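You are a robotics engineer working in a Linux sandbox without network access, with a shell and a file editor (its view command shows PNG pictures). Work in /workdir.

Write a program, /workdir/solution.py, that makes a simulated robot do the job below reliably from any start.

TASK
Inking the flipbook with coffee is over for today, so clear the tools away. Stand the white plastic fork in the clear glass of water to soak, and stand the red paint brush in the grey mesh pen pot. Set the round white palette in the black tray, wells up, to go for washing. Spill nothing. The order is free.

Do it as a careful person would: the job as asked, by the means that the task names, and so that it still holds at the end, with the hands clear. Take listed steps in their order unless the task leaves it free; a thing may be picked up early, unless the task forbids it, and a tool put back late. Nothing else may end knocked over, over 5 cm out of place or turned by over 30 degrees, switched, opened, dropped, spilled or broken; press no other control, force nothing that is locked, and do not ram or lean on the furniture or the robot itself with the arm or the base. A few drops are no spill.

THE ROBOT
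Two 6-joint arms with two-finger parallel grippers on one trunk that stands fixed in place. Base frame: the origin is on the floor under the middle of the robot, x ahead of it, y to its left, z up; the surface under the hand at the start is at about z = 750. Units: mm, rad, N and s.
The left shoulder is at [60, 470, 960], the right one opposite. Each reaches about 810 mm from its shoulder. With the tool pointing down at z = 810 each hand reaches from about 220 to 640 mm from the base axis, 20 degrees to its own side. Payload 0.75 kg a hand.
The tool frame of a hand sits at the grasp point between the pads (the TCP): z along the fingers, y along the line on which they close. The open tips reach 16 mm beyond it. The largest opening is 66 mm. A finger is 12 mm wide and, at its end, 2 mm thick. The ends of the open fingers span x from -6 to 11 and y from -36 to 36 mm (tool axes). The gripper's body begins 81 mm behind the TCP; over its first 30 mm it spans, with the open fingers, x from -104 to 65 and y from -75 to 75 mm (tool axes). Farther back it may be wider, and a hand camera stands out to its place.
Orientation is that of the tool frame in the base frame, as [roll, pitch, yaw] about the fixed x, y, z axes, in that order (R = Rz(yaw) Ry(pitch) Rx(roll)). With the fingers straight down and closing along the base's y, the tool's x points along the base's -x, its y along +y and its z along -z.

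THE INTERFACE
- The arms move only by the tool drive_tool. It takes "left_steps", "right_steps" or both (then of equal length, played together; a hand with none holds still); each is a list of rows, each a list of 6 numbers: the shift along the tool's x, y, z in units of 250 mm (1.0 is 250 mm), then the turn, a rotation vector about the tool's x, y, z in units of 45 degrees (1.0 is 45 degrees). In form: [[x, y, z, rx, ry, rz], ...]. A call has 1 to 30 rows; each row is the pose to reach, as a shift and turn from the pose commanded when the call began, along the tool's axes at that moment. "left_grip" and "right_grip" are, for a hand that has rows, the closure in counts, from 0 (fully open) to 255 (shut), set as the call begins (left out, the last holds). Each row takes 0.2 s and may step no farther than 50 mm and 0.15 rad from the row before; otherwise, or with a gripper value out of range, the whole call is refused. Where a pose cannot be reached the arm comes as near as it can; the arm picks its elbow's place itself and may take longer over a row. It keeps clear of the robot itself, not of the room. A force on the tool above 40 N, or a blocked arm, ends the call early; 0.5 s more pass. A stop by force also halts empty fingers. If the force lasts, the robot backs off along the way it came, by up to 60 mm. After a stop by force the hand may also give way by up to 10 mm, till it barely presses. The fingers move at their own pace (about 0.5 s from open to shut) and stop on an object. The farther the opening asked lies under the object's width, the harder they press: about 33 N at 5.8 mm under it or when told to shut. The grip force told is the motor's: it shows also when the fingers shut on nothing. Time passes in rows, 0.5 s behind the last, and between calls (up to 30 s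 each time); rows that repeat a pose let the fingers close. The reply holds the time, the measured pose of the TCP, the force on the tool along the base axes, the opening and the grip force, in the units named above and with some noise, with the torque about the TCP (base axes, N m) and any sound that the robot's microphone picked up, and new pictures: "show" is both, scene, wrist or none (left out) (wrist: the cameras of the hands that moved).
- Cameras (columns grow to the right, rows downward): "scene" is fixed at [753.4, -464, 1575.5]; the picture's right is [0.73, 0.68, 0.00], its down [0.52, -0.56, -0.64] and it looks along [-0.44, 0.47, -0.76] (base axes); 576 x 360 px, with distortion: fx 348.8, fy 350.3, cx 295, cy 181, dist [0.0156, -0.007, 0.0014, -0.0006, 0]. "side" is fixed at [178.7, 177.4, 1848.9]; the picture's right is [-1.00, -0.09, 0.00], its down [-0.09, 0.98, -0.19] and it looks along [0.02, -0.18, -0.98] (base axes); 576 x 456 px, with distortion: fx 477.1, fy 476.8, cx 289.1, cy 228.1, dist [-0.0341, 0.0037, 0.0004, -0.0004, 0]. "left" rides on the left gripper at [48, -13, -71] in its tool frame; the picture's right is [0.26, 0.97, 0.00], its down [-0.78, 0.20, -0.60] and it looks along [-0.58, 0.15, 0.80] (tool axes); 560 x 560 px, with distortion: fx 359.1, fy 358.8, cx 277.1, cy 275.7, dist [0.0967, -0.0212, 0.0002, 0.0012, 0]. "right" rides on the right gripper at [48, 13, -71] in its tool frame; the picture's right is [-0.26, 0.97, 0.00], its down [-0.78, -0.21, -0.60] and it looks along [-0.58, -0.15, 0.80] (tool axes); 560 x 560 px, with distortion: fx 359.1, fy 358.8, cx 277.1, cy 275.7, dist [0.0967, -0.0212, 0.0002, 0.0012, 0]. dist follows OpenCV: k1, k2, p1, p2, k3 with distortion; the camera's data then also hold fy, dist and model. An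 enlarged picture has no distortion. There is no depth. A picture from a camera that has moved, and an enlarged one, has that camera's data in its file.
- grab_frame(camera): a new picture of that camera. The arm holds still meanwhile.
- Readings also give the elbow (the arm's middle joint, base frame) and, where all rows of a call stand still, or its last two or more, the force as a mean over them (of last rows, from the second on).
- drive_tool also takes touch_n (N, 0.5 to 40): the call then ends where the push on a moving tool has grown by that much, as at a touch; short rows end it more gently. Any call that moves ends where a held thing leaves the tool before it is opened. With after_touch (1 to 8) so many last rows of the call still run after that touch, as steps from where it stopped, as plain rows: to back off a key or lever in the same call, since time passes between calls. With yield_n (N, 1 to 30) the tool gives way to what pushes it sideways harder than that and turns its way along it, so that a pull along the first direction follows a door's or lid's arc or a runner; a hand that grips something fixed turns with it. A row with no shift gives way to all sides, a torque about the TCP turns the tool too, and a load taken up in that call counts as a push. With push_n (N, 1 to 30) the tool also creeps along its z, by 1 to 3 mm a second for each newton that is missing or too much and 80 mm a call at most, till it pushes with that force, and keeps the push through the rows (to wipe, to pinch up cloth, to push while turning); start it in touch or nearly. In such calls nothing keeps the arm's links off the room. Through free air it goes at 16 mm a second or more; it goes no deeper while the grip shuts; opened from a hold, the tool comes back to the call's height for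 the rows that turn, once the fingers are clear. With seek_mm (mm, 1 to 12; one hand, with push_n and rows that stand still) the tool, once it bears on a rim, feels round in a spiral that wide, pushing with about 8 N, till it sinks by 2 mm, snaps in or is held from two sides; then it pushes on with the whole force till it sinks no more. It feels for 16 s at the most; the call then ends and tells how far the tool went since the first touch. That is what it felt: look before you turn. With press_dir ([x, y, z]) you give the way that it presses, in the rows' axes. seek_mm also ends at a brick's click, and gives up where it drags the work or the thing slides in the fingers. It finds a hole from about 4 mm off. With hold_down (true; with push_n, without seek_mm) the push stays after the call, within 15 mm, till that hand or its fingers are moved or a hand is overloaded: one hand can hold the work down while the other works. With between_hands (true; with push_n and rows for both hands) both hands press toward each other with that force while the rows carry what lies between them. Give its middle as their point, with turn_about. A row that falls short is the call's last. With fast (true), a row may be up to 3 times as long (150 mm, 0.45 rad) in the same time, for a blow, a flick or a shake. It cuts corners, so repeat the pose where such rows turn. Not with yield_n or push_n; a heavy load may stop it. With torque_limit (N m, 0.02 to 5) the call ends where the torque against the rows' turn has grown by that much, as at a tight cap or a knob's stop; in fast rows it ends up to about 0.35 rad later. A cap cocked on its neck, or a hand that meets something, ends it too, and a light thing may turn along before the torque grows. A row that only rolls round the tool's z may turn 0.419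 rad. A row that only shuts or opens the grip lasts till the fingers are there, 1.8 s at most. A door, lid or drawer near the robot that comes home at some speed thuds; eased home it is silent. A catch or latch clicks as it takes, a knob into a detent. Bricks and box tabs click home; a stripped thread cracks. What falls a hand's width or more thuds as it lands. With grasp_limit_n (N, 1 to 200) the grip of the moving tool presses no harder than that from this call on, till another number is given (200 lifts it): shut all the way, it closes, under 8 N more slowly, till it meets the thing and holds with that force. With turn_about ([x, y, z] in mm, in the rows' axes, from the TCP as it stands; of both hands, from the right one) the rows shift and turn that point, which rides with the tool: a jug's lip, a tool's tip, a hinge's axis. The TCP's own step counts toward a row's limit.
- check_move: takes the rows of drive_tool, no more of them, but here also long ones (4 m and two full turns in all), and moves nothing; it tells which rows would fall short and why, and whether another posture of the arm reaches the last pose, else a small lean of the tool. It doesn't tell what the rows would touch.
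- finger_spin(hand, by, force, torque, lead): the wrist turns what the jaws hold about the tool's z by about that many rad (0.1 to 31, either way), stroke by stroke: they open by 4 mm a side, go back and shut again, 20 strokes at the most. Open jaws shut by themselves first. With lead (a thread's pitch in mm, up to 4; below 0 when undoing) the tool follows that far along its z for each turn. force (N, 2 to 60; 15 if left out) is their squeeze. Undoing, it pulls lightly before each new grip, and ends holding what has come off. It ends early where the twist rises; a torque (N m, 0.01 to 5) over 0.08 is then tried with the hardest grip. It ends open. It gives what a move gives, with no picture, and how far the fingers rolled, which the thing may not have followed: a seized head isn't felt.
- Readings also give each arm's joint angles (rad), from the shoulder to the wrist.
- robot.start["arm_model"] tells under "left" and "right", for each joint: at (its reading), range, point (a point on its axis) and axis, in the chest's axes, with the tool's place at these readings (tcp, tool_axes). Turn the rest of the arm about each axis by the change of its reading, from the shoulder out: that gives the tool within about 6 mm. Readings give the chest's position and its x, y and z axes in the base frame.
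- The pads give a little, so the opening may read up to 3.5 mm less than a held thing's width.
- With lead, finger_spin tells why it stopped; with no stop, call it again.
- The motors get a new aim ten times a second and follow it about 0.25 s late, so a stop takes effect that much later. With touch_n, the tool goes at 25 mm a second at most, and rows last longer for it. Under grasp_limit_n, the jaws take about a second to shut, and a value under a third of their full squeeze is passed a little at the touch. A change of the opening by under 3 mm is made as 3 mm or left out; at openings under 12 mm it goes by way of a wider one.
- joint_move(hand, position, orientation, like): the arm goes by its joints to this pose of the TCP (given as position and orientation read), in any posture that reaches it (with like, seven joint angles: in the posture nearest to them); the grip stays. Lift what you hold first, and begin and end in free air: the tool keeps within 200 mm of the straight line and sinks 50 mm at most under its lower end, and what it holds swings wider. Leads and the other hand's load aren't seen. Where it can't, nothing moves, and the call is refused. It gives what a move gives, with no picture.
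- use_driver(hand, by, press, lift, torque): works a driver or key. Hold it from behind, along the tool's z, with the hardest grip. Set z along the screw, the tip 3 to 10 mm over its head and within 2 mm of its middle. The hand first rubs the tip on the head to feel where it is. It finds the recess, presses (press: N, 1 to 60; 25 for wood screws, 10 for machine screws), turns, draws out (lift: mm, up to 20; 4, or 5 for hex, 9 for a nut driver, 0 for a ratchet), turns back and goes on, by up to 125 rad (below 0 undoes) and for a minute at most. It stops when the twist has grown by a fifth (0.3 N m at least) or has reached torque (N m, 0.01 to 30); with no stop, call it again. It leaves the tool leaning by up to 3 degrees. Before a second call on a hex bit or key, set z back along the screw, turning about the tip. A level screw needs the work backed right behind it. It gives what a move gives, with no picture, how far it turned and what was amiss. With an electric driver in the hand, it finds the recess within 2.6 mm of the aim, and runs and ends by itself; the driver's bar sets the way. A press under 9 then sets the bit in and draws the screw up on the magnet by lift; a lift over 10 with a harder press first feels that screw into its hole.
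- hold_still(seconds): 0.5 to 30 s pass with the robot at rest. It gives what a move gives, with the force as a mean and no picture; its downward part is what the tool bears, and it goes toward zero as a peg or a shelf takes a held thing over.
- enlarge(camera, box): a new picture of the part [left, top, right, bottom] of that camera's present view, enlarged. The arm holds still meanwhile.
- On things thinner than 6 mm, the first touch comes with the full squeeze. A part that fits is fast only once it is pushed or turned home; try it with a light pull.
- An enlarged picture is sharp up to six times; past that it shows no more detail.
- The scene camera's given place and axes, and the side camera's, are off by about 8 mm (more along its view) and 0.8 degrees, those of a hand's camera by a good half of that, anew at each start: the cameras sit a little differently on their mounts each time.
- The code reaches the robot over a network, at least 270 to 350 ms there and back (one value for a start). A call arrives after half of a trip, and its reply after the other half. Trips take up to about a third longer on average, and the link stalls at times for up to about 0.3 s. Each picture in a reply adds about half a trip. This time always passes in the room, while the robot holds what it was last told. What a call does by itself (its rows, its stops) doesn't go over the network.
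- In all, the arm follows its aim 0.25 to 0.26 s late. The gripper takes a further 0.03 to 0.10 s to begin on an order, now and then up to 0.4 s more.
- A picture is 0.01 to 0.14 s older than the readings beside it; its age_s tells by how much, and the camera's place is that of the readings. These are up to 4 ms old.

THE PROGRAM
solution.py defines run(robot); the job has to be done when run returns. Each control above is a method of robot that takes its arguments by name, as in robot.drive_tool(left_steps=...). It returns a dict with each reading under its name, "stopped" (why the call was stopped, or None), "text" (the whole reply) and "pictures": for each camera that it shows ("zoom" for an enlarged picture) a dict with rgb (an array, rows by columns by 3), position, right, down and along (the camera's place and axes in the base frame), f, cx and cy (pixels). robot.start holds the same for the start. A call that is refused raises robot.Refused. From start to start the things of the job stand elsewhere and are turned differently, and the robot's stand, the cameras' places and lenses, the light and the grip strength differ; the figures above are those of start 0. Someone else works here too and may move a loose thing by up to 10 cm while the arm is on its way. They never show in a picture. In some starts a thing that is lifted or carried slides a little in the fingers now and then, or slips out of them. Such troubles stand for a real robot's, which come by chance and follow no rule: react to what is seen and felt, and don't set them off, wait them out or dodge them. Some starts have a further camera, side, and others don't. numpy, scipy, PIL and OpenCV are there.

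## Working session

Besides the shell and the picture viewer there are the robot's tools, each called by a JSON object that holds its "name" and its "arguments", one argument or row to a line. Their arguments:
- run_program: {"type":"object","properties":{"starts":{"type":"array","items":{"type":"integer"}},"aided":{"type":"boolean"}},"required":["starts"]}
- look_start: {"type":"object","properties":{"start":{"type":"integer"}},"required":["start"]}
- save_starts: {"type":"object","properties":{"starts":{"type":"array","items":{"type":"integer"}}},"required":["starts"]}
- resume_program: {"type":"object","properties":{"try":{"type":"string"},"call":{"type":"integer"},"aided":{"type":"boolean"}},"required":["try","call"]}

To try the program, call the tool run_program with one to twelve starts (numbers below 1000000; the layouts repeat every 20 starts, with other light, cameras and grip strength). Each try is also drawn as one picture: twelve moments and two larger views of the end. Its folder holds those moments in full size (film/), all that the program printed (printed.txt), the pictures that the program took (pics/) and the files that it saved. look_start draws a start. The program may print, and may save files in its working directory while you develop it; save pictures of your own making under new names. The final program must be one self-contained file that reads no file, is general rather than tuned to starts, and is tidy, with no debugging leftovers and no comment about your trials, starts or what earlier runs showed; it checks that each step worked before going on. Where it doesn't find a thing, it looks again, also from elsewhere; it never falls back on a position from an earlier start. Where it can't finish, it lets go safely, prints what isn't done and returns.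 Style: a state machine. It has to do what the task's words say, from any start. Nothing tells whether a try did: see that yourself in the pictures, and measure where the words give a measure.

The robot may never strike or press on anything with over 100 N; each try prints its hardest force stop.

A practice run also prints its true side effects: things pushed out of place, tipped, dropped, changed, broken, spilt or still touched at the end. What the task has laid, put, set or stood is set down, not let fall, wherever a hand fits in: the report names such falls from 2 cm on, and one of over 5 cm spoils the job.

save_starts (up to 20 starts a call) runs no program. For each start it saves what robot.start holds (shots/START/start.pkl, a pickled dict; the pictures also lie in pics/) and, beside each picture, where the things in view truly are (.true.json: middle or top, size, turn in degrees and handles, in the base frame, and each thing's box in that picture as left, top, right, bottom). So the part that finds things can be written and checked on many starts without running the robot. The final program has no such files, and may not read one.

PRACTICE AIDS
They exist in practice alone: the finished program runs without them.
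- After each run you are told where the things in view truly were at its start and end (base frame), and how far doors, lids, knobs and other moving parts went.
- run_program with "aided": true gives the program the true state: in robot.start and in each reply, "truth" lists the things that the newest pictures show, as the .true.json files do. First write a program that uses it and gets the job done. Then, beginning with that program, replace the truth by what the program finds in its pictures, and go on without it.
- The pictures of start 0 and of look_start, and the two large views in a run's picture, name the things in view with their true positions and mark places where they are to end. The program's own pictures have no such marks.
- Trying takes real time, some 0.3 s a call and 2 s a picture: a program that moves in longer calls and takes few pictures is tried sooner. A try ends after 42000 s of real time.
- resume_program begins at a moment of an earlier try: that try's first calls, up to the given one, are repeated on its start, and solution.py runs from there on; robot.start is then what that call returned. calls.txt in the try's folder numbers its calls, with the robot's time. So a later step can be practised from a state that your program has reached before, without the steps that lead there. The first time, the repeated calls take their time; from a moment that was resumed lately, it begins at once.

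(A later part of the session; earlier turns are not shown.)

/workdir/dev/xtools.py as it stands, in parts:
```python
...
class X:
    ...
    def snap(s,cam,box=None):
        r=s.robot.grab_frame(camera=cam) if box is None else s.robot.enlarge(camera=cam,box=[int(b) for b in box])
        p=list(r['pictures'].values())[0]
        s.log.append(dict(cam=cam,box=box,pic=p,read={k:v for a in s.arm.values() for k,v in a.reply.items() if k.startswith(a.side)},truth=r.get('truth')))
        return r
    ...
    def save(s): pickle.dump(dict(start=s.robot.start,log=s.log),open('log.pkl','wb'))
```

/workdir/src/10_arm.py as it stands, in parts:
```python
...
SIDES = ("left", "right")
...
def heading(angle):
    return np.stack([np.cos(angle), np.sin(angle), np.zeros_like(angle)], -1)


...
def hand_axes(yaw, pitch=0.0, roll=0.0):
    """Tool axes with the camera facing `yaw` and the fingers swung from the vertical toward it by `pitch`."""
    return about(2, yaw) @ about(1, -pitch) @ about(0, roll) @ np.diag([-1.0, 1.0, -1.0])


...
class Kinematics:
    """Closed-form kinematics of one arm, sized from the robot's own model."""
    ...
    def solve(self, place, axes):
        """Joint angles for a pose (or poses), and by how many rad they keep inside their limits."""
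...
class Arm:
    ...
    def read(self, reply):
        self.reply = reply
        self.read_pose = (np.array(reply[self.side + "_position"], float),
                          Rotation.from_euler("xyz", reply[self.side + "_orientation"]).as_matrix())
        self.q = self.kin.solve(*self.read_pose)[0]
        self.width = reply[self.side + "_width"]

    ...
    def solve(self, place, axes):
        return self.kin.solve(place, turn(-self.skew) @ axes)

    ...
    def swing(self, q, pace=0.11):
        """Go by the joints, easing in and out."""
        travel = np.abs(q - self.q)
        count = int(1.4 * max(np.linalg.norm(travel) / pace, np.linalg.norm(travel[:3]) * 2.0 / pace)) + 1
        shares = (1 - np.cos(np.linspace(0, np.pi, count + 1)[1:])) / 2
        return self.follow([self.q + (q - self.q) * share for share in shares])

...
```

View /workdir/dev/g2.png

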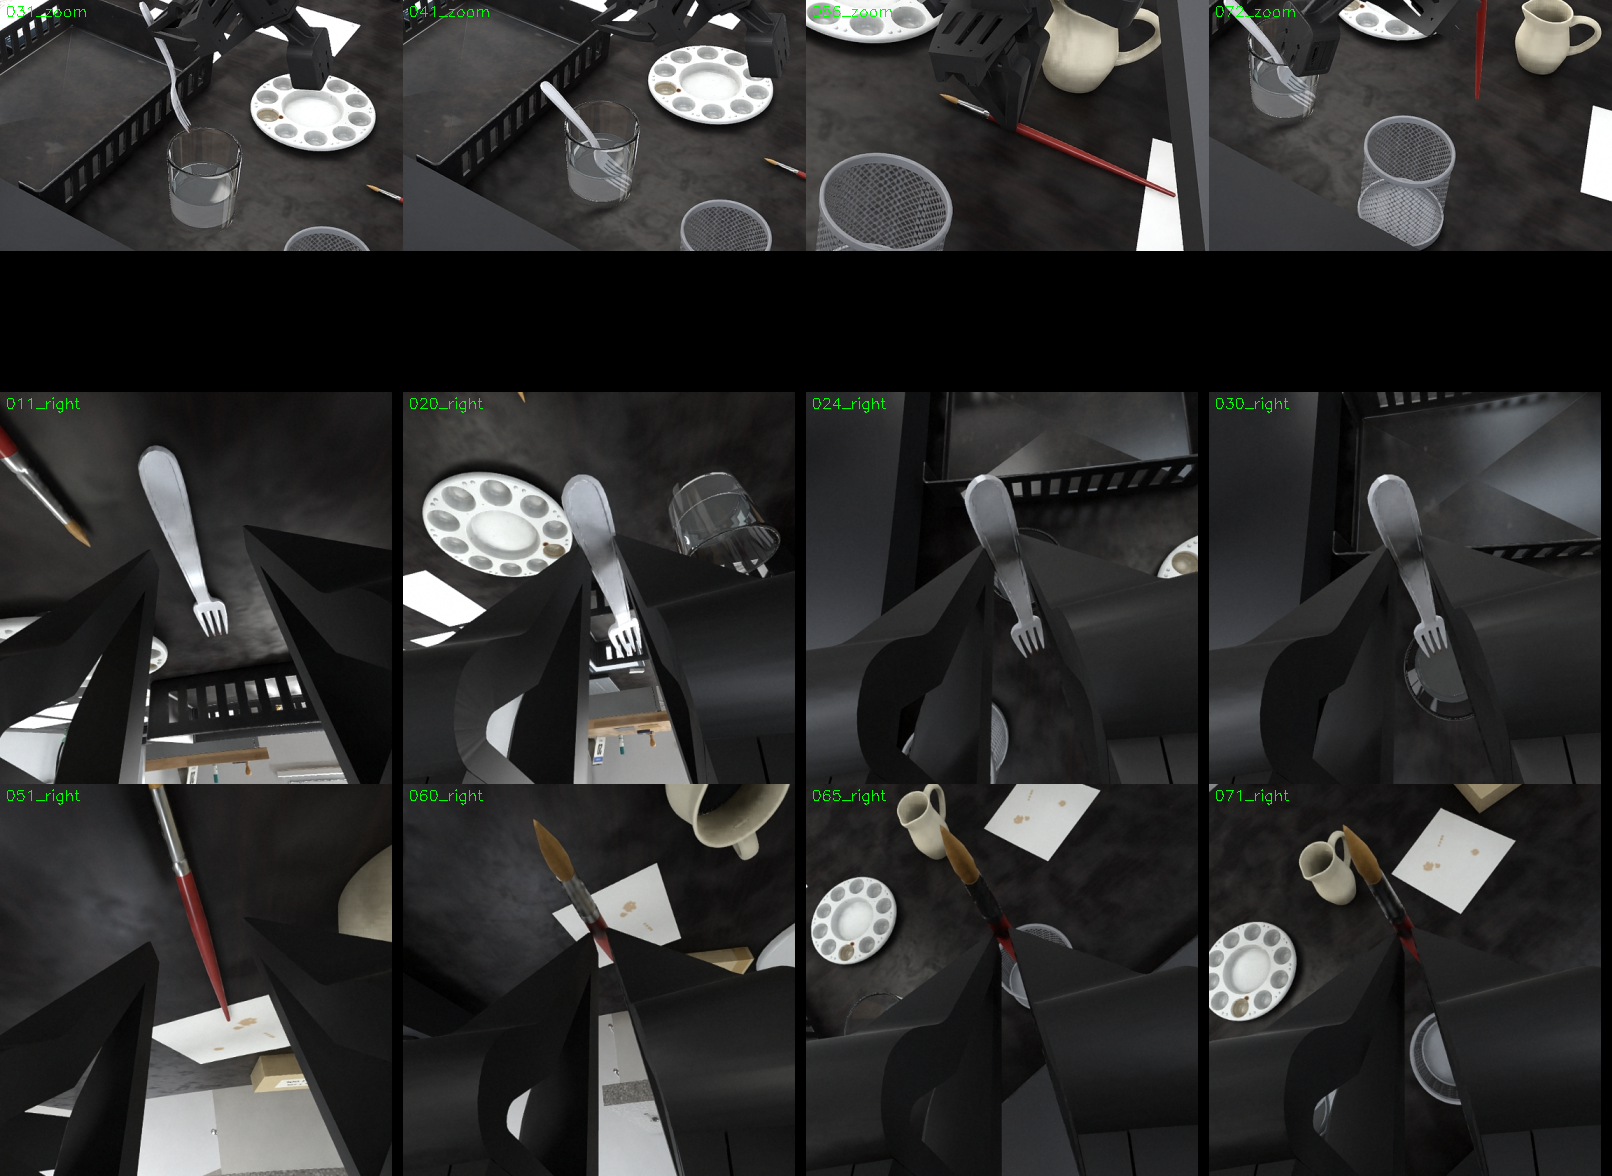

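```bash
cd /workdir
cat src/10_arm.py dev/xtools.py - > solution.py <<'E'

def run(robot):
    x=X(robot); rad=np.radians
    def view(side,y,yaw):
        a=x.arm[side]; s=-a.kin.sign
        q,room=a.solve(np.array([290,y*s,1070.]),hand_axes(rad(-yaw*s),rad(-15))); a.swing(q)
    for side in SIDES: view(side,400,25)
    for cam in('scene','side'):
        if cam not in robot.start['pictures']: continue
        p=robot.start['pictures'][cam]; H,W=p['rgb'].shape[:2]
        P=np.array([(a,b,c) for a in(190,730) for b in(-430,560) for c in(750,850)])-p['position']; z=P@p['along']
        u=np.c_[p['cx']+p['f']*(P@p['right'])/z,p['cy']+p['f']*(P@p['down'])/z]
        lo=np.maximum(u.min(0),0); hi=np.minimum(u.max(0),[W,H]); mid=(lo+hi)/2
        for x0,x1 in((lo[0],mid[0]+3),(mid[0]-3,hi[0])):
            for y0,y1 in((lo[1],mid[1]+3),(mid[1]-3,hi[1])): x.snap(cam,[x0,y0,x1,y1])
    for side in SIDES: x.snap(side)
    for side in SIDES:
        view(side,110,5); x.snap(side)
        a=x.arm[side]; s=-a.kin.sign
        q,room=a.solve(np.array([520,170*s,1000.]),hand_axes(rad(-130*s),rad(-20))); a.swing(q); x.snap(side)
        view(side,400,25)
    x.save()
E
python3 - <<'E'
import pickle,numpy as np
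exec(open('/workdir/src/10_arm.py').read())
d=pickle.load(open('/workdir/shots/0/start.pkl','rb'));k=Kinematics(d,'right');rad=np.radians
for p,y,pt in(([290,-400,1070.],25,-15),([290,-110,1070.],5,-15),([520,-170,1000.],130,-20)): print(k.solve(np.array(p),hand_axes(rad(y),rad(pt))))
E
```

```text
(array([ 0.32032853, -0.22323523,  1.8036613 , -0.03092574,  1.82117016,
       -0.11974929]), np.float64(0.2279398416601761))
(array([0.91319939, 0.36944399, 1.05216825, 0.20200139, 1.89342862,
       0.87347688]), np.float64(0.1556813789707432))
(array([ 0.70260231,  0.75831852,  0.64248997, -0.35384537,  1.73196834,
       -1.62524782]), np.float64(-0.10809189150016892))
```

{"name": "run_program", "arguments": {
  "starts": [0,1,2,3,5,6,7,8,9,10],
  "aided": true
}}

```text
start 0: the program ran to its end; ended at 74 s after 28 calls; force stops 0; side effects: none; picture: runs/010_start0/film.png
truly, at the start (base frame, mm): stained plastic fork middle [429.0, -185.0, 756.0], turned -94.0 degrees; rinsing glass middle [343.0, 46.0, 796.0], turned -55.0 degrees; paint palette middle [579.0, -25.0, 757.0], turned 91.0 degrees; card tray top [370.0, 260.0, 754.0], turned -90.0 degrees; paint brush middle [481.0, -248.0, 754.0], turned -81.0 degrees; pen pot middle [231.0, -105.0, 799.0], turned -78.0 degrees; card tray middle [370.0, 260.0, 782.0], turned -90.0 degrees; finished card middle [606.0, 237.0, 750.0], its own corners [[557.0, 313.0, 750.0], [558.0, 161.0, 750.0], [655.0, 161.0, 750.0], [653.0, 314.0, 750.0]], 100% lying open; small coffee jug middle [560.0, -210.0, 790.0], turned -65.0 degrees; paper napkin middle [470.0, -350.0, 750.0], its own corners [[393.0, -300.0, 750.0], [420.0, -427.0, 750.0], [547.0, -400.0, 751.0], [520.0, -273.0,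 751.0]], 100% lying open
truly, at the end (base frame, mm): stained plastic fork middle [429.0, -185.0, 756.0], turned -94.0 degrees; rinsing glass middle [343.0, 46.0, 796.0], turned -55.0 degrees; paint palette middle [579.0, -25.0, 757.0], turned 91.0 degrees; card tray top [370.0, 260.0, 754.0], turned -90.0 degrees; paint brush middle [481.0, -248.0, 754.0], turned -81.0 degrees; pen pot middle [231.0, -105.0, 799.0], turned -78.0 degrees; card tray middle [370.0, 260.0, 782.0], turned -90.0 degrees; paper napkin middle [470.0, -350.0, 750.0], its own corners [[393.0, -300.0, 750.0], [420.0, -427.0, 750.0], [547.0, -400.0, 751.0], [520.0, -273.0, 751.0]], 100% lying open; pencil middle [350.0, 612.0, 754.0], turned -90.0 degrees; half-inked card middle [520.0, 500.0, 759.0], its own corners [[472.0, 576.0, 759.0], [472.0, 424.0, 759.0], [568.0, 424.0, 759.0], [568.0, 576.0, 759.0]], 100% lying open; light pad middle [525.0, 520.0, 754.0], turned -90.0 degrees; wrapped pack of cards middle [560.0, -490.0, 762.0], turned -10.0 degrees; small coffee jug middle [560.0, -210.0, 790.0], turned -65.0 degrees; light pad power key middle [603.0, 417.0, 759.0], slid to -0.0 (shut 0.0, open 2.0)
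truly, parts that move: light pad power key slides from 0 (shut) to 2 (open) mm: -0 at the start, -0 to -0 on the way, -0 at the end; key lamp switch turns from -8 (shut) to 8 (open) degrees: 8 at the start, 8 to 8 on the way, 8 at the end; desk fan vanes turns from 0 (shut) to 180 (open) degrees: 0 at the start, 0 to 0 on the way, 0 at the end; desk fan speed dial turns from 0 (shut) to 120 (open) degrees: 0 at the start, 0 to 0 on the way, 0 at the end

start 1: the program ran to its end; ended at 69 s after 26 calls; force stops 0; side effects: none; picture: runs/010_start1/film.png
truly, at the start (base frame, mm): stained plastic fork middle [445.0, -107.0, 756.0], turned 101.0 degrees; rinsing glass middle [339.0, -135.0, 796.0], turned -80.0 degrees; paint palette middle [590.0, -55.0, 757.0], turned -90.0 degrees; card tray top [370.0, 160.0, 754.0], turned -90.0 degrees; paint brush middle [598.0, -201.0, 753.0], turned 0.0 degrees; pen pot middle [259.0, -245.0, 799.0], turned -77.0 degrees; card tray middle [370.0, 160.0, 782.0], turned -90.0 degrees; small coffee jug middle [560.0, -310.0, 790.0], turned -65.0 degrees; paper napkin middle [470.0, -450.0, 750.0], its own corners [[393.0, -400.0, 750.0], [420.0, -527.0, 750.0], [547.0, -500.0, 751.0], [520.0, -373.0, 751.0]], 100% lying open; finished card middle [606.0, 137.0, 750.0], its own corners [[557.0, 213.0, 750.0], [558.0, 61.0, 750.0], [655.0, 61.0, 750.0], [653.0, 214.0, 750.0]], 100% lying open; light pad power key middle [603.0, 317.0, 759.0], slid to -0.0 (shut 0.0, open 2.0); half-inked card middle [520.0, 400.0, 759.0], its own corners [[472.0, 476.0, 759.0], [472.0, 324.0, 759.0], [568.0, 324.0, 759.0], [568.0, 476.0, 759.0]], 100% lying open
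truly, at the end (base frame, mm): stained plastic fork middle [445.0, -107.0, 756.0], turned 101.0 degrees; rinsing glass middle [339.0, -135.0, 796.0], turned -80.0 degrees; paint palette middle [590.0, -55.0, 757.0], turned -90.0 degrees; card tray top [370.0, 160.0, 754.0], turned -90.0 degrees; paint brush middle [598.0, -201.0, 753.0], turned 0.0 degrees; pen pot middle [259.0, -245.0, 799.0], turned -77.0 degrees; pencil middle [350.0, 512.0, 754.0], turned -90.0 degrees; paper napkin middle [470.0, -450.0, 750.0], its own corners [[393.0, -400.0, 750.0], [420.0, -527.0, 750.0], [547.0, -500.0, 751.0], [520.0, -373.0, 751.0]], 100% lying open; half-inked card middle [520.0, 400.0, 759.0], its own corners [[472.0, 476.0, 759.0], [472.0, 324.0, 759.0], [568.0, 324.0, 759.0], [568.0, 476.0, 759.0]], 100% lying open; light pad middle [525.0, 420.0, 754.0], turned -90.0 degrees; card tray middle [370.0, 160.0, 782.0], turned -90.0 degrees; small coffee jug middle [560.0, -310.0, 790.0], turned -65.0 degrees; eraser middle [470.0, 590.0, 755.0], turned -20.0 degrees
truly, parts that move: light pad power key slides from 0 (shut) to 2 (open) mm: -0 at the start, -0 to -0 on the way, -0 at the end; key lamp switch turns from -8 (shut) to 8 (open) degrees: 8 at the start, 8 to 8 on the way, 8 at the end

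start 2: the program ran to its end; ended at 72 s after 27 calls; force stops 0; side effects: none; picture: runs/010_start2/film.png
truly, at the start (base frame, mm): stained plastic fork middle [492.0, 63.0, 756.0], turned 91.0 degrees; rinsing glass middle [327.0, 90.0, 796.0], turned 170.0 degrees; paint palette middle [640.0, 96.0, 757.0], turned -90.0 degrees; card tray top [420.0, 310.0, 754.0], turned -90.0 degrees; paint brush middle [450.0, -30.0, 753.0], turned 89.0 degrees; pen pot middle [325.0, -212.0, 799.0], turned -149.0 degrees; small coffee jug middle [610.0, -160.0, 790.0], turned -65.0 degrees; paper napkin middle [520.0, -300.0, 750.0], its own corners [[443.0, -250.0, 750.0], [470.0, -377.0, 750.0], [597.0, -350.0, 751.0], [570.0, -223.0, 751.0]], 100% lying open; card tray middle [420.0, 310.0, 782.0], turned -90.0 degrees
truly, at the end (base frame, mm): stained plastic fork middle [492.0, 63.0, 756.0], turned 91.0 degrees; rinsing glass middle [327.0, 90.0, 796.0], turned 170.0 degrees; paint palette middle [640.0, 96.0, 757.0], turned -90.0 degrees; card tray top [420.0, 310.0, 754.0], turned -90.0 degrees; paint brush middle [450.0, -30.0, 753.0], turned 89.0 degrees; pen pot middle [325.0, -212.0, 799.0], turned -149.0 degrees; card tray middle [420.0, 310.0, 782.0], turned -90.0 degrees; paper napkin middle [520.0, -300.0, 750.0], its own corners [[443.0, -250.0, 750.0], [470.0, -377.0, 750.0], [597.0, -350.0, 751.0], [570.0, -223.0, 751.0]], 100% lying open; pencil middle [400.0, 662.0, 754.0], turned -90.0 degrees; half-inked card middle [570.0, 550.0, 759.0], its own corners [[522.0, 626.0, 759.0], [522.0, 474.0, 759.0], [618.0, 474.0, 759.0], [618.0, 626.0, 759.0]], 100% lying open
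truly, parts that move: key lamp switch turns from -8 (shut) to 8 (open) degrees: 8 at the start, 8 to 8 on the way, 8 at the end; light pad power key slides from 0 (shut) to 2 (open) mm: -0 at the start, -0 to -0 on the way, -0 at the end; desk fan speed dial turns from 0 (shut) to 120 (open) degrees: 0 at the start, 0 to 0 on the way, 0 at the end

start 3: the program ran to its end; ended at 74 s after 29 calls; force stops 0; side effects: none; picture: runs/010_start3/film.png
truly, at the start (base frame, mm): stained plastic fork middle [428.0, -76.0, 756.0], turned -96.0 degrees; rinsing glass middle [420.0, 62.0, 796.0], turned 14.0 degrees; paint palette middle [590.0, 46.0, 757.0], turned -90.0 degrees; card tray top [370.0, 260.0, 754.0], turned -90.0 degrees; paint brush middle [445.0, -263.0, 754.0], turned -114.0 degrees; pen pot middle [290.0, -240.0, 799.0], turned -93.0 degrees; card tray middle [370.0, 260.0, 782.0], turned -90.0 degrees; small coffee jug middle [560.0, -210.0, 790.0], turned -65.0 degrees; paper napkin middle [470.0, -350.0, 750.0], its own corners [[393.0, -300.0, 750.0], [420.0, -427.0, 750.0], [547.0, -400.0, 751.0], [520.0, -273.0, 751.0]], 100% lying open; finished card middle [606.0, 237.0, 750.0], its own corners [[557.0, 313.0, 750.0], [558.0, 161.0, 750.0], [655.0, 162.0, 750.0], [653.0, 314.0, 750.0]], 100% lying open
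truly, at the end (base frame, mm): stained plastic fork middle [428.0, -76.0, 756.0], turned -96.0 degrees; rinsing glass middle [420.0, 62.0, 796.0], turned 14.0 degrees; paint palette middle [590.0, 46.0, 757.0], turned -90.0 degrees; card tray top [370.0, 260.0, 754.0], turned -90.0 degrees; paint brush middle [445.0, -263.0, 754.0], turned -114.0 degrees; pen pot middle [290.0, -240.0, 799.0], turned -93.0 degrees; card tray middle [370.0, 260.0, 782.0], turned -90.0 degrees; paper napkin middle [470.0, -350.0, 750.0], its own corners [[393.0, -300.0, 750.0], [420.0, -427.0, 750.0], [547.0, -400.0, 751.0], [520.0, -273.0, 751.0]], 100% lying open; pencil middle [350.0, 612.0, 754.0], turned -90.0 degrees; half-inked card middle [520.0, 500.0, 759.0], its own corners [[472.0, 576.0, 759.0], [472.0, 424.0, 759.0], [568.0, 424.0, 759.0], [568.0, 576.0, 759.0]], 100% lying open; light pad middle [525.0, 520.0, 754.0], turned -90.0 degrees; wrapped pack of cards middle [560.0, -490.0, 762.0], turned -10.0 degrees; small coffee jug middle [560.0, -210.0, 790.0], turned -65.0 degrees; light pad power key middle [603.0, 417.0, 759.0], slid to -0.0 (shut 0.0, open 2.0)
truly, parts that move: light pad power key slides from 0 (shut) to 2 (open) mm: -0 at the start, -0 to -0 on the way, -0 at the end; key lamp switch turns from -8 (shut) to 8 (open) degrees: 8 at the start, 8 to 8 on the way, 8 at the end; desk fan speed dial turns from 0 (shut) to 120 (open) degrees: 0 at the start, 0 to 0 on the way, 0 at the end; dial turns from 0 (shut) to 355 (open) degrees: 0 at the start, 0 to 0 on the way, 0 at the end

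start 5: the program ran to its end; ended at 71 s after 28 calls; force stops 0; side effects: none; picture: runs/010_start5/film.png
truly, at the start (base frame, mm): stained plastic fork middle [480.0, 187.0, 756.0], turned 110.0 degrees; rinsing glass middle [341.0, 173.0, 796.0], turned -121.0 degrees; paint palette middle [624.0, 172.0, 757.0], turned 82.0 degrees; card tray top [420.0, 410.0, 754.0], turned -90.0 degrees; paint brush middle [491.0, -110.0, 754.0], turned -63.0 degrees; pen pot middle [259.0, -32.0, 799.0], turned 171.0 degrees; small coffee jug middle [610.0, -60.0, 790.0], turned -65.0 degrees; card tray middle [420.0, 410.0, 782.0], turned -90.0 degrees; paper napkin middle [520.0, -200.0, 750.0], its own corners [[443.0, -150.0, 750.0], [470.0, -277.0, 750.0], [597.0, -250.0, 751.0], [570.0, -123.0, 751.0]], 100% lying open
truly, at the end (base frame, mm): stained plastic fork middle [480.0, 187.0, 756.0], turned 110.0 degrees; rinsing glass middle [341.0, 173.0, 796.0], turned -121.0 degrees; paint palette middle [624.0, 172.0, 757.0], turned 82.0 degrees; card tray top [420.0, 410.0, 754.0], turned -90.0 degrees; paint brush middle [491.0, -110.0, 754.0], turned -63.0 degrees; pen pot middle [259.0, -32.0, 799.0], turned 171.0 degrees; card tray middle [420.0, 410.0, 782.0], turned -90.0 degrees; mug middle [570.0, -700.0, 957.0], turned 110.0 degrees; paper napkin middle [520.0, -200.0, 750.0], its own corners [[443.0, -150.0, 750.0], [470.0, -277.0, 750.0], [597.0, -250.0, 751.0], [570.0, -123.0, 751.0]], 100% lying open
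truly, parts that move: key lamp switch turns from -8 (shut) to 8 (open) degrees: 8 at the start, 8 to 8 on the way, 8 at the end; desk fan vanes turns from 0 (shut) to 180 (open) degrees: 0 at the start, 0 to 0 on the way, 0 at the end; desk fan speed dial turns from 0 (shut) to 120 (open) degrees: 0 at the start, 0 to 0 on the way, 0 at the end

start 6: the program ran to its end; ended at 71 s after 27 calls; force stops 0; side effects: none; picture: runs/010_start6/film.png
truly, at the start (base frame, mm): stained plastic fork middle [505.0, 40.0, 756.0], turned -86.0 degrees; rinsing glass middle [234.0, 107.0, 796.0], turned 107.0 degrees; paint palette middle [634.0, 79.0, 757.0], turned -82.0 degrees; card tray top [420.0, 310.0, 754.0], turned -90.0 degrees; paint brush middle [453.0, -104.0, 753.0], turned -102.0 degrees; pen pot middle [238.0, -35.0, 799.0], turned -170.0 degrees; card tray middle [420.0, 310.0, 782.0], turned -90.0 degrees; small coffee jug middle [610.0, -160.0, 790.0], turned -65.0 degrees; paper napkin middle [520.0, -300.0, 750.0], its own corners [[443.0, -250.0, 750.0], [470.0, -377.0, 750.0], [597.0, -350.0, 751.0], [570.0, -223.0, 751.0]], 100% lying open; finished card middle [656.0, 287.0, 750.0], its own corners [[607.0, 363.0, 750.0], [608.0, 211.0, 750.0], [705.0, 211.0, 750.0], [703.0, 364.0, 750.0]], 100% lying open; half-inked card middle [570.0, 550.0, 759.0], its own corners [[522.0, 626.0, 759.0], [522.0, 474.0, 759.0], [618.0, 474.0, 759.0], [618.0, 626.0, 759.0]], 100% lying open; light pad power key middle [653.0, 467.0, 759.0], slid to -0.0 (shut 0.0, open 2.0); light pad middle [575.0, 570.0, 754.0], turned -90.0 degrees; pencil middle [400.0, 662.0, 754.0], turned -90.0 degrees
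truly, at the end (base frame, mm): stained plastic fork middle [505.0, 40.0, 756.0], turned -86.0 degrees; rinsing glass middle [234.0, 107.0, 796.0], turned 107.0 degrees; paint palette middle [634.0, 79.0, 757.0], turned -82.0 degrees; card tray top [420.0, 310.0, 754.0], turned -90.0 degrees; paint brush middle [453.0, -104.0, 753.0], turned -102.0 degrees; pen pot middle [238.0, -35.0, 799.0], turned -170.0 degrees; card tray middle [420.0, 310.0, 782.0], turned -90.0 degrees; paper napkin middle [520.0, -300.0, 750.0], its own corners [[443.0, -250.0, 750.0], [470.0, -377.0, 750.0], [597.0, -350.0, 751.0], [570.0, -223.0, 751.0]], 100% lying open; pencil middle [400.0, 662.0, 754.0], turned -90.0 degrees; wrapped pack of cards middle [610.0, -440.0, 762.0], turned -10.0 degrees
truly, parts that move: light pad power key slides from 0 (shut) to 2 (open) mm: -0 at the start, -0 to -0 on the way, -0 at the end; key lamp switch turns from -8 (shut) to 8 (open) degrees: 8 at the start, 8 to 8 on the way, 8 at the end; desk fan vanes turns from 0 (shut) to 180 (open) degrees: 0 at the start, 0 to 0 on the way, 0 at the end; desk fan speed dial turns from 0 (shut) to 120 (open) degrees: 0 at the start, 0 to 0 on the way, 0 at the end

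start 7: the program ran to its end; ended at 71 s after 27 calls; force stops 0; side effects: none; picture: runs/010_start7/film.png
truly, at the start (base frame, mm): stained plastic fork middle [395.0, -7.0, 756.0], turned -95.0 degrees; rinsing glass middle [293.0, -52.0, 796.0], turned -131.0 degrees; paint palette middle [566.0, -34.0, 757.0], turned -164.0 degrees; card tray top [370.0, 260.0, 754.0], turned -90.0 degrees; paint brush middle [422.0, -270.0, 754.0], turned -83.0 degrees; pen pot middle [264.0, -168.0, 799.0], turned 80.0 degrees; card tray middle [370.0, 260.0, 782.0], turned -90.0 degrees; finished card middle [606.0, 237.0, 750.0], its own corners [[557.0, 313.0, 750.0], [558.0, 161.0, 750.0], [655.0, 162.0, 750.0], [653.0, 314.0, 750.0]], 100% lying open; small coffee jug middle [560.0, -210.0, 790.0], turned -65.0 degrees; paper napkin middle [470.0, -350.0, 750.0], its own corners [[393.0, -300.0, 750.0], [420.0, -427.0, 750.0], [547.0, -400.0, 751.0], [520.0, -273.0, 751.0]], 100% lying open
truly, at the end (base frame, mm): stained plastic fork middle [395.0, -7.0, 756.0], turned -95.0 degrees; rinsing glass middle [293.0, -52.0, 796.0], turned -131.0 degrees; paint palette middle [566.0, -34.0, 757.0], turned -164.0 degrees; card tray top [370.0, 260.0, 754.0], turned -90.0 degrees; paint brush middle [422.0, -270.0, 754.0], turned -83.0 degrees; pen pot middle [264.0, -168.0, 799.0], turned 80.0 degrees; card tray middle [370.0, 260.0, 782.0], turned -90.0 degrees; paper napkin middle [470.0, -350.0, 750.0], its own corners [[393.0, -300.0, 750.0], [420.0, -427.0, 750.0], [547.0, -400.0, 751.0], [520.0, -273.0, 751.0]], 100% lying open; pencil middle [350.0, 612.0, 754.0], turned -90.0 degrees; half-inked card middle [520.0, 500.0,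 759.0], its own corners [[472.0, 576.0, 759.0], [472.0, 424.0, 759.0], [568.0, 424.0, 759.0], [568.0, 576.0, 759.0]], 100% lying open; light pad middle [525.0, 520.0, 754.0], turned -90.0 degrees; wrapped pack of cards middle [560.0, -490.0, 762.0], turned -10.0 degrees; small coffee jug middle [560.0, -210.0, 790.0], turned -65.0 degrees; light pad power key middle [603.0, 417.0, 759.0], slid to -0.0 (shut 0.0, open 2.0)
truly, parts that move: light pad power key slides from 0 (shut) to 2 (open) mm: -0 at the start, -0 to -0 on the way, -0 at the end; desk fan vanes turns from 0 (shut) to 180 (open) degrees: 0 at the start, 0 to 0 on the way, 0 at the end; desk fan speed dial turns from 0 (shut) to 120 (open) degrees: 0 at the start, 0 to 0 on the way, 0 at the end; dial turns from 0 (shut) to 355 (open) degrees: 0 at the start, 0 to 0 on the way, 0 at the end

start 8: the program ran to its end; ended at 76 s after 28 calls; force stops 0; side effects: none; picture: runs/010_start8/film.png
truly, at the start (base frame, mm): stained plastic fork middle [446.0, 8.0, 756.0], turned 101.0 degrees; rinsing glass middle [295.0, 30.0, 796.0], turned -130.0 degrees; paint palette middle [579.0, 25.0, 757.0], turned 99.0 degrees; card tray top [370.0, 260.0, 754.0], turned -90.0 degrees; paint brush middle [393.0, -239.0, 753.0], turned 172.0 degrees; pen pot middle [371.0, -146.0, 799.0], turned 107.0 degrees; card tray middle [370.0, 260.0, 782.0], turned -90.0 degrees; small coffee jug middle [560.0, -210.0, 790.0], turned -65.0 degrees
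truly, at the end (base frame, mm): stained plastic fork middle [446.0, 8.0, 756.0], turned 101.0 degrees; rinsing glass middle [295.0, 30.0, 796.0], turned -130.0 degrees; paint palette middle [579.0, 25.0, 757.0], turned 99.0 degrees; card tray top [370.0, 260.0, 754.0], turned -90.0 degrees; paint brush middle [393.0, -239.0, 753.0], turned 172.0 degrees; pen pot middle [371.0, -146.0, 799.0], turned 107.0 degrees; card tray middle [370.0, 260.0, 782.0], turned -90.0 degrees; paper napkin middle [470.0, -350.0, 750.0], its own corners [[393.0, -300.0, 750.0], [420.0, -427.0, 750.0], [547.0, -400.0, 751.0], [520.0, -273.0, 751.0]], 100% lying open; pencil middle [350.0, 612.0, 754.0], turned -90.0 degrees; half-inked card middle [520.0, 500.0, 759.0], its own corners [[472.0, 576.0, 759.0], [472.0, 424.0, 759.0], [568.0, 424.0, 759.0], [568.0, 576.0, 759.0]], 100% lying open; light pad middle [525.0, 520.0, 754.0], turned -90.0 degrees; wrapped pack of cards middle [560.0, -490.0, 762.0], turned -10.0 degrees; small coffee jug middle [560.0, -210.0, 790.0], turned -65.0 degrees; light pad power key middle [603.0, 417.0, 759.0], slid to -0.0 (shut 0.0, open 2.0)
truly, parts that move: light pad power key slides from 0 (shut) to 2 (open) mm: -0 at the start, -0 to -0 on the way, -0 at the end; key lamp switch turns from -8 (shut) to 8 (open) degrees: 8 at the start, 8 to 8 on the way, 8 at the end; desk fan speed dial turns from 0 (shut) to 120 (open) degrees: 0 at the start, 0 to 0 on the way, 0 at the end

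start 9: the program ran to its end; ended at 71 s after 28 calls; force stops 0; side effects: none; picture: runs/010_start9/film.png
truly, at the start (base frame, mm): stained plastic fork middle [425.0, 33.0, 756.0], turned 93.0 degrees; rinsing glass middle [333.0, 10.0, 796.0], turned -71.0 degrees; paint palette middle [549.0, 15.0, 757.0], turned 89.0 degrees; card tray top [370.0, 260.0, 754.0], turned -90.0 degrees; paint brush middle [440.0, -276.0, 754.0], turned -127.0 degrees; pen pot middle [250.0, -194.0, 799.0], turned -61.0 degrees; small coffee jug middle [560.0, -210.0, 790.0], turned -65.0 degrees; paper napkin middle [470.0, -350.0, 750.0], its own corners [[393.0, -300.0, 750.0], [420.0, -427.0, 750.0], [547.0, -400.0, 751.0], [520.0, -273.0, 751.0]], 100% lying open; card tray middle [370.0, 260.0, 782.0], turned -90.0 degrees; wrapped pack of cards middle [560.0, -490.0, 762.0], turned -10.0 degrees
truly, at the end (base frame, mm): stained plastic fork middle [425.0, 33.0, 756.0], turned 93.0 degrees; rinsing glass middle [333.0, 10.0, 796.0], turned -71.0 degrees; paint palette middle [549.0, 15.0, 757.0], turned 89.0 degrees; card tray top [370.0, 260.0, 754.0], turned -90.0 degrees; paint brush middle [440.0, -276.0, 754.0], turned -127.0 degrees; pen pot middle [250.0, -194.0, 799.0], turned -61.0 degrees; card tray middle [370.0, 260.0, 782.0], turned -90.0 degrees; paper napkin middle [470.0, -350.0, 750.0], its own corners [[393.0, -300.0, 750.0], [420.0, -427.0, 750.0], [547.0, -400.0, 751.0], [520.0, -273.0, 751.0]], 100% lying open; pencil middle [350.0, 612.0, 754.0], turned -90.0 degrees; half-inked card middle [520.0, 500.0, 759.0], its own corners [[472.0, 576.0, 759.0], [472.0, 424.0, 759.0], [568.0, 424.0, 759.0], [568.0, 576.0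, 759.0]], 100% lying open; light pad middle [525.0, 520.0, 754.0], turned -90.0 degrees; wrapped pack of cards middle [560.0, -490.0, 762.0], turned -10.0 degrees; small coffee jug middle [560.0, -210.0, 790.0], turned -65.0 degrees; light pad power key middle [603.0, 417.0, 759.0], slid to -0.0 (shut 0.0, open 2.0)
truly, parts that move: light pad power key slides from 0 (shut) to 2 (open) mm: -0 at the start, -0 to -0 on the way, -0 at the end; desk fan vanes turns from 0 (shut) to 180 (open) degrees: 0 at the start, 0 to 0 on the way, 0 at the end; desk fan speed dial turns from 0 (shut) to 120 (open) degrees: 0 at the start, 0 to 0 on the way, 0 at the end; dial turns from 0 (shut) to 355 (open) degrees: 0 at the start, 0 to 0 on the way, 0 at the end

start 10: the program ran to its end; ended at 71 s after 26 calls; force stops 0; side effects: none; picture: runs/010_start10/film.png
truly, at the start (base frame, mm): stained plastic fork middle [490.0, -34.0, 756.0], turned 79.0 degrees; rinsing glass middle [387.0, -30.0, 796.0], turned -53.0 degrees; paint palette middle [621.0, -91.0, 757.0], turned -92.0 degrees; card tray top [420.0, 210.0, 754.0], turned -90.0 degrees; paint brush middle [508.0, -282.0, 753.0], turned -89.0 degrees; pen pot middle [272.0, -264.0, 799.0], turned 141.0 degrees; card tray middle [420.0, 210.0, 782.0], turned -90.0 degrees; finished card middle [656.0, 187.0, 750.0], its own corners [[607.0, 263.0, 750.0], [608.0, 111.0, 750.0], [705.0, 112.0, 750.0], [703.0, 264.0, 750.0]], 100% lying open
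truly, at the end (base frame, mm): stained plastic fork middle [490.0, -34.0, 756.0], turned 79.0 degrees; rinsing glass middle [387.0, -30.0, 796.0], turned -53.0 degrees; paint palette middle [621.0, -91.0, 757.0], turned -92.0 degrees; card tray top [420.0, 210.0, 754.0], turned -90.0 degrees; paint brush middle [508.0, -282.0, 753.0], turned -89.0 degrees; pen pot middle [272.0, -264.0, 799.0], turned 141.0 degrees; pencil middle [400.0, 562.0, 754.0], turned -90.0 degrees; card tray middle [420.0, 210.0, 782.0], turned -90.0 degrees; paper napkin middle [520.0, -400.0, 750.0], its own corners [[443.0, -350.0, 750.0], [470.0, -477.0, 750.0], [597.0, -450.0, 751.0], [570.0, -323.0, 751.0]], 100% lying open; half-inked card middle [570.0, 450.0, 759.0], its own corners [[522.0, 526.0, 759.0], [522.0, 374.0, 759.0], [618.0, 374.0, 759.0], [618.0, 526.0, 759.0]], 100% lying open; light pad middle [575.0, 470.0, 754.0], turned -90.0 degrees
truly, parts that move: light pad power key slides from 0 (shut) to 2 (open) mm: -0 at the start, -0 to -0 on the way, -0 at the end
```

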